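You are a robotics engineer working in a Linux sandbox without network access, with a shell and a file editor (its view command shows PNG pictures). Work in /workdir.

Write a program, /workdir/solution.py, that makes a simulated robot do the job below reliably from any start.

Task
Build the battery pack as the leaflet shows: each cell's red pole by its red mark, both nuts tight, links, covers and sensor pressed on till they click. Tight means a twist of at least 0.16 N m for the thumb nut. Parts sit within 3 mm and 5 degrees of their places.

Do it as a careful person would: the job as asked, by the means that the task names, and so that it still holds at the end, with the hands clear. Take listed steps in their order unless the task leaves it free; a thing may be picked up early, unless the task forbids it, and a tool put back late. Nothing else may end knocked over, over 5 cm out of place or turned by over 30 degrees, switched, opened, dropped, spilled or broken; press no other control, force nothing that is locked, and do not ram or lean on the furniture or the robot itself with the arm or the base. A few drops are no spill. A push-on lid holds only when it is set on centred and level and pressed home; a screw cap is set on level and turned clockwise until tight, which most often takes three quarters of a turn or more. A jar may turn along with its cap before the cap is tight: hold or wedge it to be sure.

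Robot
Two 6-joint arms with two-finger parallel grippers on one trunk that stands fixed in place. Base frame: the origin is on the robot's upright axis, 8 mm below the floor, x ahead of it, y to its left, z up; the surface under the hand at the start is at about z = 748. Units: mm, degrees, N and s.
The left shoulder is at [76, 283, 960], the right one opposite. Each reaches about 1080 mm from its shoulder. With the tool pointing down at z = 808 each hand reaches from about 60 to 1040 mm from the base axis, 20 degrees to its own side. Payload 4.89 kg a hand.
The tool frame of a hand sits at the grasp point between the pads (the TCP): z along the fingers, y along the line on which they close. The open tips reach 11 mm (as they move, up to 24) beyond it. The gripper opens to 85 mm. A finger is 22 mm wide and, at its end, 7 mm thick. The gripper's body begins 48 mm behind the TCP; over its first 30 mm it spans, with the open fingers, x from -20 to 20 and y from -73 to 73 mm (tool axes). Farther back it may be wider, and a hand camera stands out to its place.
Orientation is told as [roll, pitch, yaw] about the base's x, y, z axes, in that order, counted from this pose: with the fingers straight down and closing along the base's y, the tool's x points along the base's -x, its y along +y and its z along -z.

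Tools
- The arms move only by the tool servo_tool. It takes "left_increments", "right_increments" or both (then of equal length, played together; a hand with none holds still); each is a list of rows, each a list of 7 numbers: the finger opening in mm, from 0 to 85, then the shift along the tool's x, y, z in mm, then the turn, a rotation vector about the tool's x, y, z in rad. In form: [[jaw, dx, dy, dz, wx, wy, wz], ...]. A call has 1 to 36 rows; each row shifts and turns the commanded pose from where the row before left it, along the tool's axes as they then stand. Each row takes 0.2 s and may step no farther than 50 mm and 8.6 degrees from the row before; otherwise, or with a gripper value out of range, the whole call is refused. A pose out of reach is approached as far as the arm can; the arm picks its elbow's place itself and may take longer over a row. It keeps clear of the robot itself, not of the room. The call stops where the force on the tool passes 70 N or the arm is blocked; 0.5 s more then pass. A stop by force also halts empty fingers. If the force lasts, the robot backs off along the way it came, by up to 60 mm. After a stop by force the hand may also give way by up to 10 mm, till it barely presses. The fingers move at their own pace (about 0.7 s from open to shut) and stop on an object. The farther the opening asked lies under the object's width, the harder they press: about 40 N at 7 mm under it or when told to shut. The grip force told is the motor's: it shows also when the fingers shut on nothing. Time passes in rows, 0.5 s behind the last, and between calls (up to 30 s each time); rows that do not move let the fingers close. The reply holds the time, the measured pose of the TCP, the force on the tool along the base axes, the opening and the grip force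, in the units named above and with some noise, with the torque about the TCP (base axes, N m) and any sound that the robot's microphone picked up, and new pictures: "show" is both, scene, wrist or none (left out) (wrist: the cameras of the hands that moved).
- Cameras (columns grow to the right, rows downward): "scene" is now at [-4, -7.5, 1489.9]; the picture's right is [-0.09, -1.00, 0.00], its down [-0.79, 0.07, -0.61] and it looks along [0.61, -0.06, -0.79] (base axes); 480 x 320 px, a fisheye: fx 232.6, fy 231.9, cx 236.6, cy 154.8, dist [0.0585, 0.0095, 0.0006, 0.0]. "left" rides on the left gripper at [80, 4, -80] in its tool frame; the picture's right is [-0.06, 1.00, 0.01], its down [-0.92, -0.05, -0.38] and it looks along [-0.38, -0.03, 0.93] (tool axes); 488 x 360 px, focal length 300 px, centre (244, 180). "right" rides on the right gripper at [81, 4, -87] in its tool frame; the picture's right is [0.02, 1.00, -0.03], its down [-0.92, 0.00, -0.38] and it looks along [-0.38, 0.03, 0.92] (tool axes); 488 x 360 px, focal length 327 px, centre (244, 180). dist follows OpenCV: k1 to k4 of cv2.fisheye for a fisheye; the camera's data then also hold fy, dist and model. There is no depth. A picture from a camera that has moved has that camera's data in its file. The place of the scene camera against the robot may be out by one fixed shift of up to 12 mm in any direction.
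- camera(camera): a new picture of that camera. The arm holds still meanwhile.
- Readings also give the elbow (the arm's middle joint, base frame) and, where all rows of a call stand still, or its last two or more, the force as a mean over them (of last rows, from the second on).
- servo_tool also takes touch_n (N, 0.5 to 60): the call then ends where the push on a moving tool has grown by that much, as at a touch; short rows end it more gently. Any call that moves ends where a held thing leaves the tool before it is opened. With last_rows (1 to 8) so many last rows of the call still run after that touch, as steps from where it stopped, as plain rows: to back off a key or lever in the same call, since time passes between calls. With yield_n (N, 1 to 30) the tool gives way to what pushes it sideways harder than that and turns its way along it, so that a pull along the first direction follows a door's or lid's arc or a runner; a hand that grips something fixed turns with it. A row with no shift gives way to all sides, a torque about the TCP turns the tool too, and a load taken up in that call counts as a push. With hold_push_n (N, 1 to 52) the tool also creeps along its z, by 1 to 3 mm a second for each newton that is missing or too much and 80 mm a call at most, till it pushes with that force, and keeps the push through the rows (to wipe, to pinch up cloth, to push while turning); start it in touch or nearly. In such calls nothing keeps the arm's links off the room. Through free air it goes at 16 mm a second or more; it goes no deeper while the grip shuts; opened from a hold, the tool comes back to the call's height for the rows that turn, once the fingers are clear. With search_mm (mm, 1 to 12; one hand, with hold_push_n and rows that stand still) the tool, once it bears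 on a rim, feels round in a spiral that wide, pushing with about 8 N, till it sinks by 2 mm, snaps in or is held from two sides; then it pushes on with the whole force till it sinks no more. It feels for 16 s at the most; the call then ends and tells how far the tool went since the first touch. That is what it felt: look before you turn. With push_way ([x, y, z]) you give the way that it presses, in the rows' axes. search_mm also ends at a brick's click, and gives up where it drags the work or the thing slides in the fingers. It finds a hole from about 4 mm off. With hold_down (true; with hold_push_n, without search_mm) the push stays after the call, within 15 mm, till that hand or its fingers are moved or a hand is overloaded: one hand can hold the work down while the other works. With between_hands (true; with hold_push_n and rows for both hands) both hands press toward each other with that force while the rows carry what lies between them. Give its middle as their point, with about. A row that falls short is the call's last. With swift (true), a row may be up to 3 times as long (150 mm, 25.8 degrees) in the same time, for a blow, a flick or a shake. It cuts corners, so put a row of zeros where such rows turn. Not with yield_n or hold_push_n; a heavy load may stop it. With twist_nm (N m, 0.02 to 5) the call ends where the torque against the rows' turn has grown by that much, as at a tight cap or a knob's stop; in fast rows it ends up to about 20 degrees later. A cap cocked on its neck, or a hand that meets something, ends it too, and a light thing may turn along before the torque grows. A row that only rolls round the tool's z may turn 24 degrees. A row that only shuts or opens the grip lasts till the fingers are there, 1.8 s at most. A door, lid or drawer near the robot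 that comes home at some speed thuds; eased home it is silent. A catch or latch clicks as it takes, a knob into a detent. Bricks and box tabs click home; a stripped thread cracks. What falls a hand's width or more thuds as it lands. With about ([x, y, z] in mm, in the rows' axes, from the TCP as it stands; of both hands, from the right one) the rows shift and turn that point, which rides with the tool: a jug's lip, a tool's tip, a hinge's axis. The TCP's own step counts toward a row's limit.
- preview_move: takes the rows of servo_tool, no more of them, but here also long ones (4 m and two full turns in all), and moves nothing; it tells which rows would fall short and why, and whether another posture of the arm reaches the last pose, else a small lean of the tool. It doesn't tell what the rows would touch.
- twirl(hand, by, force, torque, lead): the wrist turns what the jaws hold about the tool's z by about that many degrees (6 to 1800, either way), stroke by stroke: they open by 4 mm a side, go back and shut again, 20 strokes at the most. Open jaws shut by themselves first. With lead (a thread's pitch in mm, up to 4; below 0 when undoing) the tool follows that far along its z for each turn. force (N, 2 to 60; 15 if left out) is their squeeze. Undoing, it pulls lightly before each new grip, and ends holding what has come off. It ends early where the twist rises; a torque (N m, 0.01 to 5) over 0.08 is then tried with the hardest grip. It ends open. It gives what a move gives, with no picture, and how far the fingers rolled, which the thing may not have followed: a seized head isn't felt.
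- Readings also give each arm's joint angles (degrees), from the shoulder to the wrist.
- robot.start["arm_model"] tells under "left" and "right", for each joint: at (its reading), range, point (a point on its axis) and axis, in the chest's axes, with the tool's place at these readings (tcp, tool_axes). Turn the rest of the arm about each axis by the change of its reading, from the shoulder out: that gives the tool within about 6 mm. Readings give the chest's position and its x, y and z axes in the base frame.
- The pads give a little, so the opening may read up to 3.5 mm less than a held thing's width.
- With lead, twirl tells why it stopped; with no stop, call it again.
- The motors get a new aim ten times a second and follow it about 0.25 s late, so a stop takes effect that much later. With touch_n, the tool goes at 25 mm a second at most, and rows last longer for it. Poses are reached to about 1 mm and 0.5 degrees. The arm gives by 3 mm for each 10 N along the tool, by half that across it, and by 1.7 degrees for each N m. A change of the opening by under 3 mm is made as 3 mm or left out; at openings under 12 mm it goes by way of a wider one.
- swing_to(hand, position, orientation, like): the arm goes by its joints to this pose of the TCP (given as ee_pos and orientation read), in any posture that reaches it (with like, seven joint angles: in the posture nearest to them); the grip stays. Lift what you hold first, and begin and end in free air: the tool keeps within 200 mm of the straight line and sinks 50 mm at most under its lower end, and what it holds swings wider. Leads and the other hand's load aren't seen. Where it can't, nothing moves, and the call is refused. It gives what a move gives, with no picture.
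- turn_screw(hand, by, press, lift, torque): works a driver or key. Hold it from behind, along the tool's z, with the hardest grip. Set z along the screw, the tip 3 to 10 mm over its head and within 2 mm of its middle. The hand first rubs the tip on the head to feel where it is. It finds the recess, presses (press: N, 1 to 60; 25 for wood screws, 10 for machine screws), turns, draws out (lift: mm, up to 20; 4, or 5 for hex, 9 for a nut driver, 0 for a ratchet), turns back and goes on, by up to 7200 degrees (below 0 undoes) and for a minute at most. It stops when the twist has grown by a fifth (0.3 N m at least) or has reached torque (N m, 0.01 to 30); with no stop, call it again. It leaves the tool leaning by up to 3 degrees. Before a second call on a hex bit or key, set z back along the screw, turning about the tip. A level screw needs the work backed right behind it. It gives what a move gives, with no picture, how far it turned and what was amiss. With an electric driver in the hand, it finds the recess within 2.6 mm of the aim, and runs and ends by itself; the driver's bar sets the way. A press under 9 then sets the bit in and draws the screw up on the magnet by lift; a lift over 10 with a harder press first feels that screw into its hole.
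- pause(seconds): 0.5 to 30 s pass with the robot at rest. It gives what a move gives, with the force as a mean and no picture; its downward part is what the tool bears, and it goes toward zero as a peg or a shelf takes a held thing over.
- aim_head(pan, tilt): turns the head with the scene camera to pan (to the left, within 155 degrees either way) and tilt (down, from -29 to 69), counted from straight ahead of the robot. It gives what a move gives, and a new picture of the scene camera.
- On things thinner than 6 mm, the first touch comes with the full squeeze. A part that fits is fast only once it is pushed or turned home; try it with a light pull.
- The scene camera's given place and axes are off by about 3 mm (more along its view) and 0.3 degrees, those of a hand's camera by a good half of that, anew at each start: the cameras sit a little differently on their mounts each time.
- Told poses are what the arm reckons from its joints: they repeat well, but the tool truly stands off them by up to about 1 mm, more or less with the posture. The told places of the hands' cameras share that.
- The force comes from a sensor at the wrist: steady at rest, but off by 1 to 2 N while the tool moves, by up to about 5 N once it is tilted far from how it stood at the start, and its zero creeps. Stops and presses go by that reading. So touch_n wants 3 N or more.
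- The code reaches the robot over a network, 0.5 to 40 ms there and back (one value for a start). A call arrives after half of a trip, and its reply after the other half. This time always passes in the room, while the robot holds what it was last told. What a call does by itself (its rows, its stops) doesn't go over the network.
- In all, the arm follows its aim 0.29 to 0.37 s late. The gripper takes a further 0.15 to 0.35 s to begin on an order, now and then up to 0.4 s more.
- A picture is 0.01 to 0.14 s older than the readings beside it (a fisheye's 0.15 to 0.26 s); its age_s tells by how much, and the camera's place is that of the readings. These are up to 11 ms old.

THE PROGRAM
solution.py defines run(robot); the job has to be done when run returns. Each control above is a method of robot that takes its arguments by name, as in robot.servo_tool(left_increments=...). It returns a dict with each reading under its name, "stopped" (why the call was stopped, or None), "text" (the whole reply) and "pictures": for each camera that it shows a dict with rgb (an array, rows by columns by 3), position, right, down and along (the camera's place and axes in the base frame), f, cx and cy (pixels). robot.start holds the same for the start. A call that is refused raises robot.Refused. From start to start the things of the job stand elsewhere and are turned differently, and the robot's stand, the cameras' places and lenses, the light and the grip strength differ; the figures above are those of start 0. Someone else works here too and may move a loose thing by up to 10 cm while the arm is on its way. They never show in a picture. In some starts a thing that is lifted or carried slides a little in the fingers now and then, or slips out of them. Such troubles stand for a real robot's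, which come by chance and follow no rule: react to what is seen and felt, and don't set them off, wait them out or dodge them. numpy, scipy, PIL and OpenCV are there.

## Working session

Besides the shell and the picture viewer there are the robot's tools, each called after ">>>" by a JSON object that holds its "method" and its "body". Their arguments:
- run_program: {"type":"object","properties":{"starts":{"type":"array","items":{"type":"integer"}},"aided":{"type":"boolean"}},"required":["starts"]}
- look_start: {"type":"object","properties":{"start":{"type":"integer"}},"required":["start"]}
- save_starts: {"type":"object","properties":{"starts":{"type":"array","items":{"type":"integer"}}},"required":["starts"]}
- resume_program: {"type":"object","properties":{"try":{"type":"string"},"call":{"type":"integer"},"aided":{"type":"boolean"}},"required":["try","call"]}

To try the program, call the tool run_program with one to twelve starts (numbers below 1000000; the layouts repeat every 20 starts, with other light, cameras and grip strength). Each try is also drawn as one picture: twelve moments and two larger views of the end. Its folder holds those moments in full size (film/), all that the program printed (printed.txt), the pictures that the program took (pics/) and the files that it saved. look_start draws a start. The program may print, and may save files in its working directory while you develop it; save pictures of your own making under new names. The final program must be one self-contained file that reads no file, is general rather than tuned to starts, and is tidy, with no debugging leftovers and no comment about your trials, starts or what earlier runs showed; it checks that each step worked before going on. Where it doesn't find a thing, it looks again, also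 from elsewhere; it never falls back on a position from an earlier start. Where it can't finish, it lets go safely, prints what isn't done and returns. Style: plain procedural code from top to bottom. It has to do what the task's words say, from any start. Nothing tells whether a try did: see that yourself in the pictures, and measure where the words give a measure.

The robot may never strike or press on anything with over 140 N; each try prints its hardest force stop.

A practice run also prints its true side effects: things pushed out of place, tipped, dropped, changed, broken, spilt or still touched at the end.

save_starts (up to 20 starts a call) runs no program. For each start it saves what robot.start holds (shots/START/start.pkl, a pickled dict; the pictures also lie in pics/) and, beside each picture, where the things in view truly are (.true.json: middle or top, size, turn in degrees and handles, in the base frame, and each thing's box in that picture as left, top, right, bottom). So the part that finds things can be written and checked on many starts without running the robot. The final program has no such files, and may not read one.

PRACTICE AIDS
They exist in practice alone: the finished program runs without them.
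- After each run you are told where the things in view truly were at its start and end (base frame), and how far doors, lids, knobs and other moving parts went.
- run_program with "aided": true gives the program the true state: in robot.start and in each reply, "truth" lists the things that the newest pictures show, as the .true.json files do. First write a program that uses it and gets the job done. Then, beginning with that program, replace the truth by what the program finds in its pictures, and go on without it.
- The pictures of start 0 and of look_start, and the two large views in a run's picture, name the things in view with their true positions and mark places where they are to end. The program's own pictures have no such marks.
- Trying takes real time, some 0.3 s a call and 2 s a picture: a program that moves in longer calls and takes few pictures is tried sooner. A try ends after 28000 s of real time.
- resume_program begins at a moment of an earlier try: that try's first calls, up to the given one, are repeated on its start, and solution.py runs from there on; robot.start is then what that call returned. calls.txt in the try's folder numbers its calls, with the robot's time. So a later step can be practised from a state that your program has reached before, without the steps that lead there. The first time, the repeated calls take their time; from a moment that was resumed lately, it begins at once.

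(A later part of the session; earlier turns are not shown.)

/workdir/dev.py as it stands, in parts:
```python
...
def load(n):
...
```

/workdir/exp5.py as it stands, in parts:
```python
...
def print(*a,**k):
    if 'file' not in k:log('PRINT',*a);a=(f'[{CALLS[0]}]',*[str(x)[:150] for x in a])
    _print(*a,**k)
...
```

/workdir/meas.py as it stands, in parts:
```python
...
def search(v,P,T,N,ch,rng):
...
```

View /workdir/v/a.jpg

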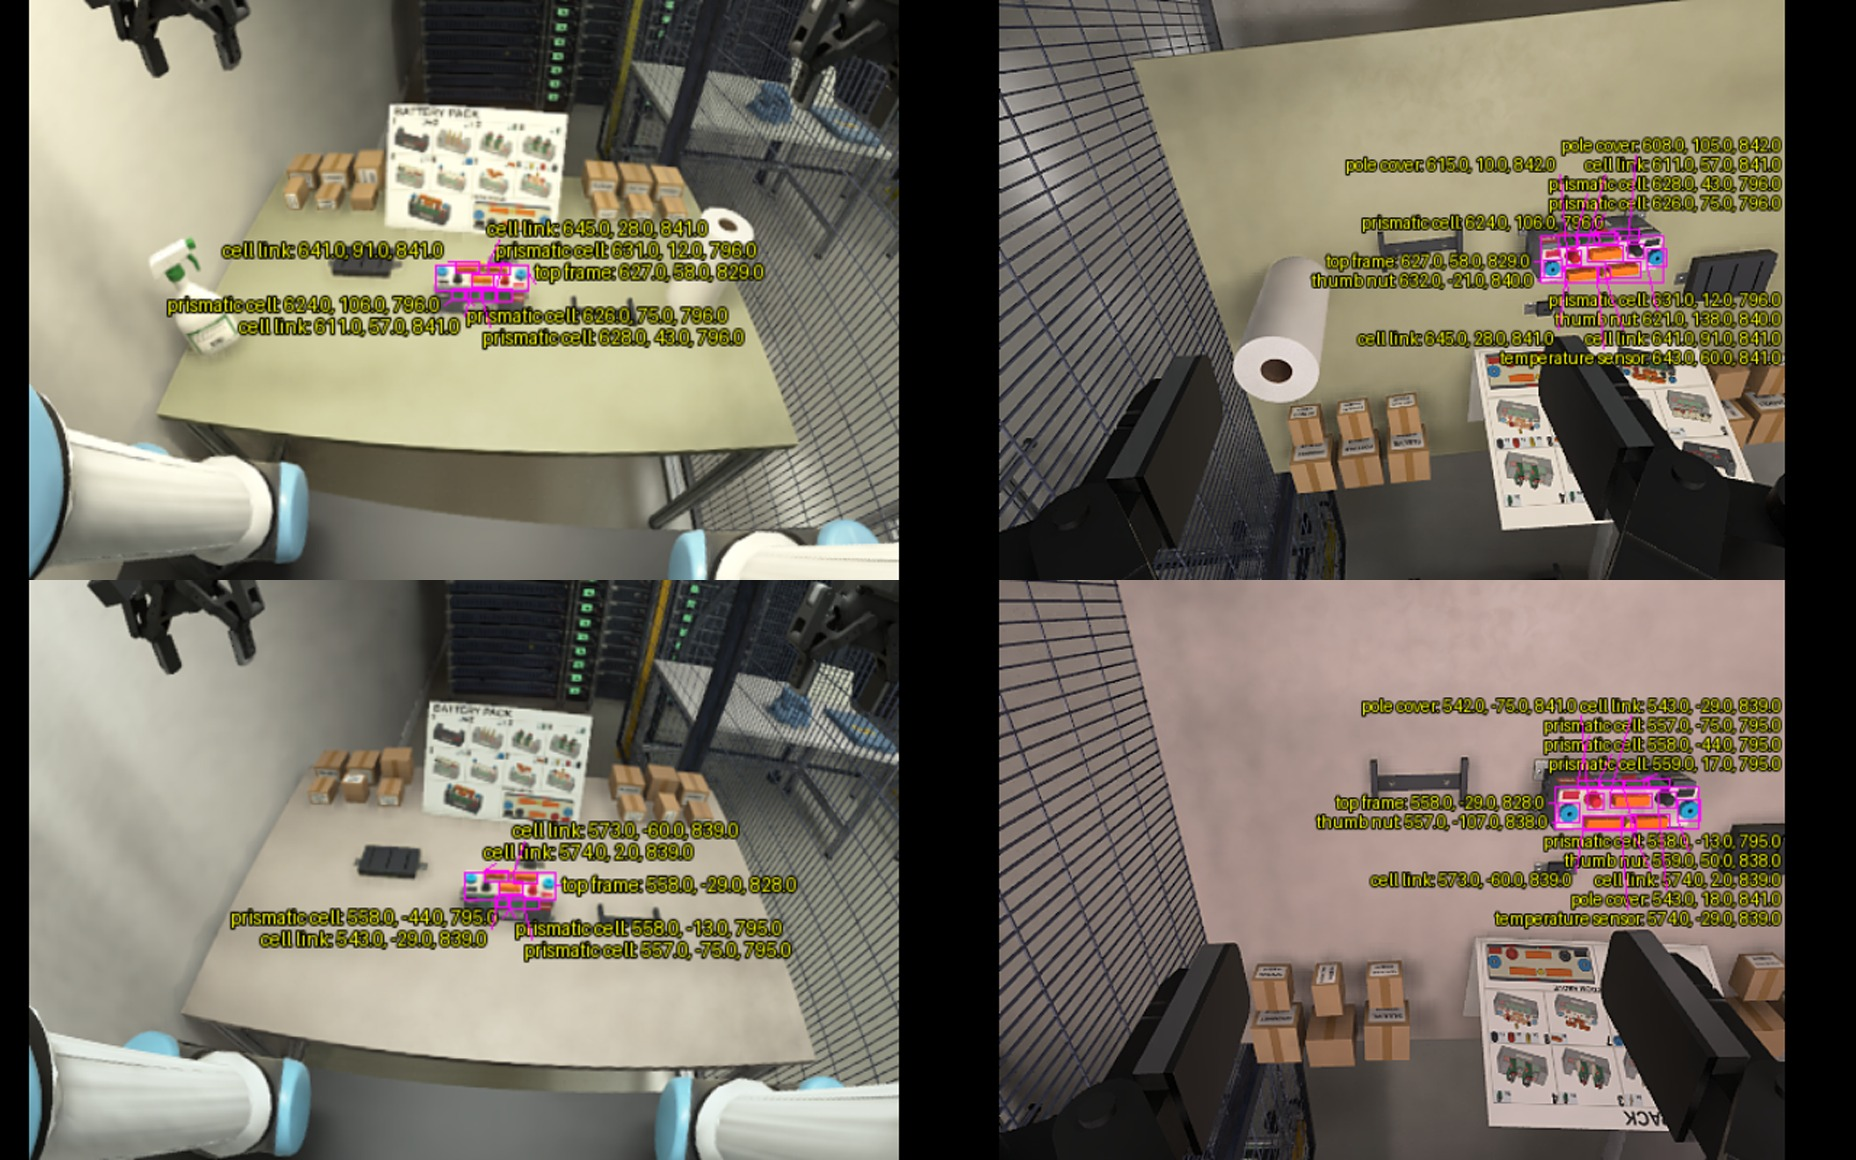

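```bash
cd /workdir && python - <<'E'
import glob,pickle,re,ast
for p in sorted(glob.glob('runs/04*/data.pkl'))[::-1]:
    if int(re.search(r'start(\d+)',p)[1])%20==19:
        T=pickle.load(open(p,'rb'))[2];c=[t for _,ts in T for t in ts if t['name']=='pack case'];print(p,'case at start',c[0]);break
else:
    for p in sorted(glob.glob('runs/04*/log.txt'))[::-1]:
        if int(re.search(r'start(\d+)',p)[1])%20==19:
            print(p,[l[:200] for l in open(p) if ' case ' in l][:2]);break
src=open('solution.py').read();t=ast.parse(src)
used={n.id for n in ast.walk(t) if isinstance(n,ast.Name) and isinstance(n.ctx,ast.Load)}
print('unused functions',[n.name for n in t.body if isinstance(n,ast.FunctionDef) and n.name not in used])
print('imports',[ast.unparse(n) for n in ast.walk(t) if isinstance(n,(ast.Import,ast.ImportFrom))])
print('classes',[n.name for n in ast.walk(t) if isinstance(n,ast.ClassDef)])
E
grep -n -i -E "truth|[^_]open\(|imwrite|imread|np\.(load|save)|TODO|debug|layout|trial|earlier run|print\(" solution.py; md5sum solution.py; cat runs/05[01]_*/printed.txt | sed 's/[0-9.]* mm/N mm/; s/^[a-z ]*: //' | sort | uniq -c; grep -l slipped runs/05[01]_*/printed.txt | wc -l
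```

```text
runs/046_start259/data.pkl case at start {'name': 'pack case', 'centre': [503.0, -95.0, 780.0], 'yaw': -149.0, 'tilt': 0, 'foot_top_z': [736.0, 823.0]}
unused functions ['run']
imports ['import cv2', 'import numpy as np', 'from scipy import ndimage', 'from scipy.spatial import cKDTree', 'from scipy.spatial.transform import Rotation']
classes ['Trouble']
780:        if not mere_print(part, others) and not in_mid_air(part, STATE["parts"]) and all(
797:def mere_print(part, others):
842:    odd = 0.12 * (resting_frame(part)[0][2, 2] < 0.995) + (mere_print(part, others) or in_mid_air(part, others))
2020:                    print(f"{step['kind']}: {trouble}")
2034:            print(trouble)
2036:    print("not done: " + ", ".join(missing) if missing else "the pack is built")
2048:        print(trouble)
cf2ad71aada6108375a3f62e7069f878  solution.py
      2 it does not go into its seat
     14 it has slipped out of the fingers
      6 it is not where it was
      1 no hand gets at it
      2 the fingers met something on their way to it
      6 the fingers stand N mm apart, which does not fit the part
     20 the pack is built
7
```

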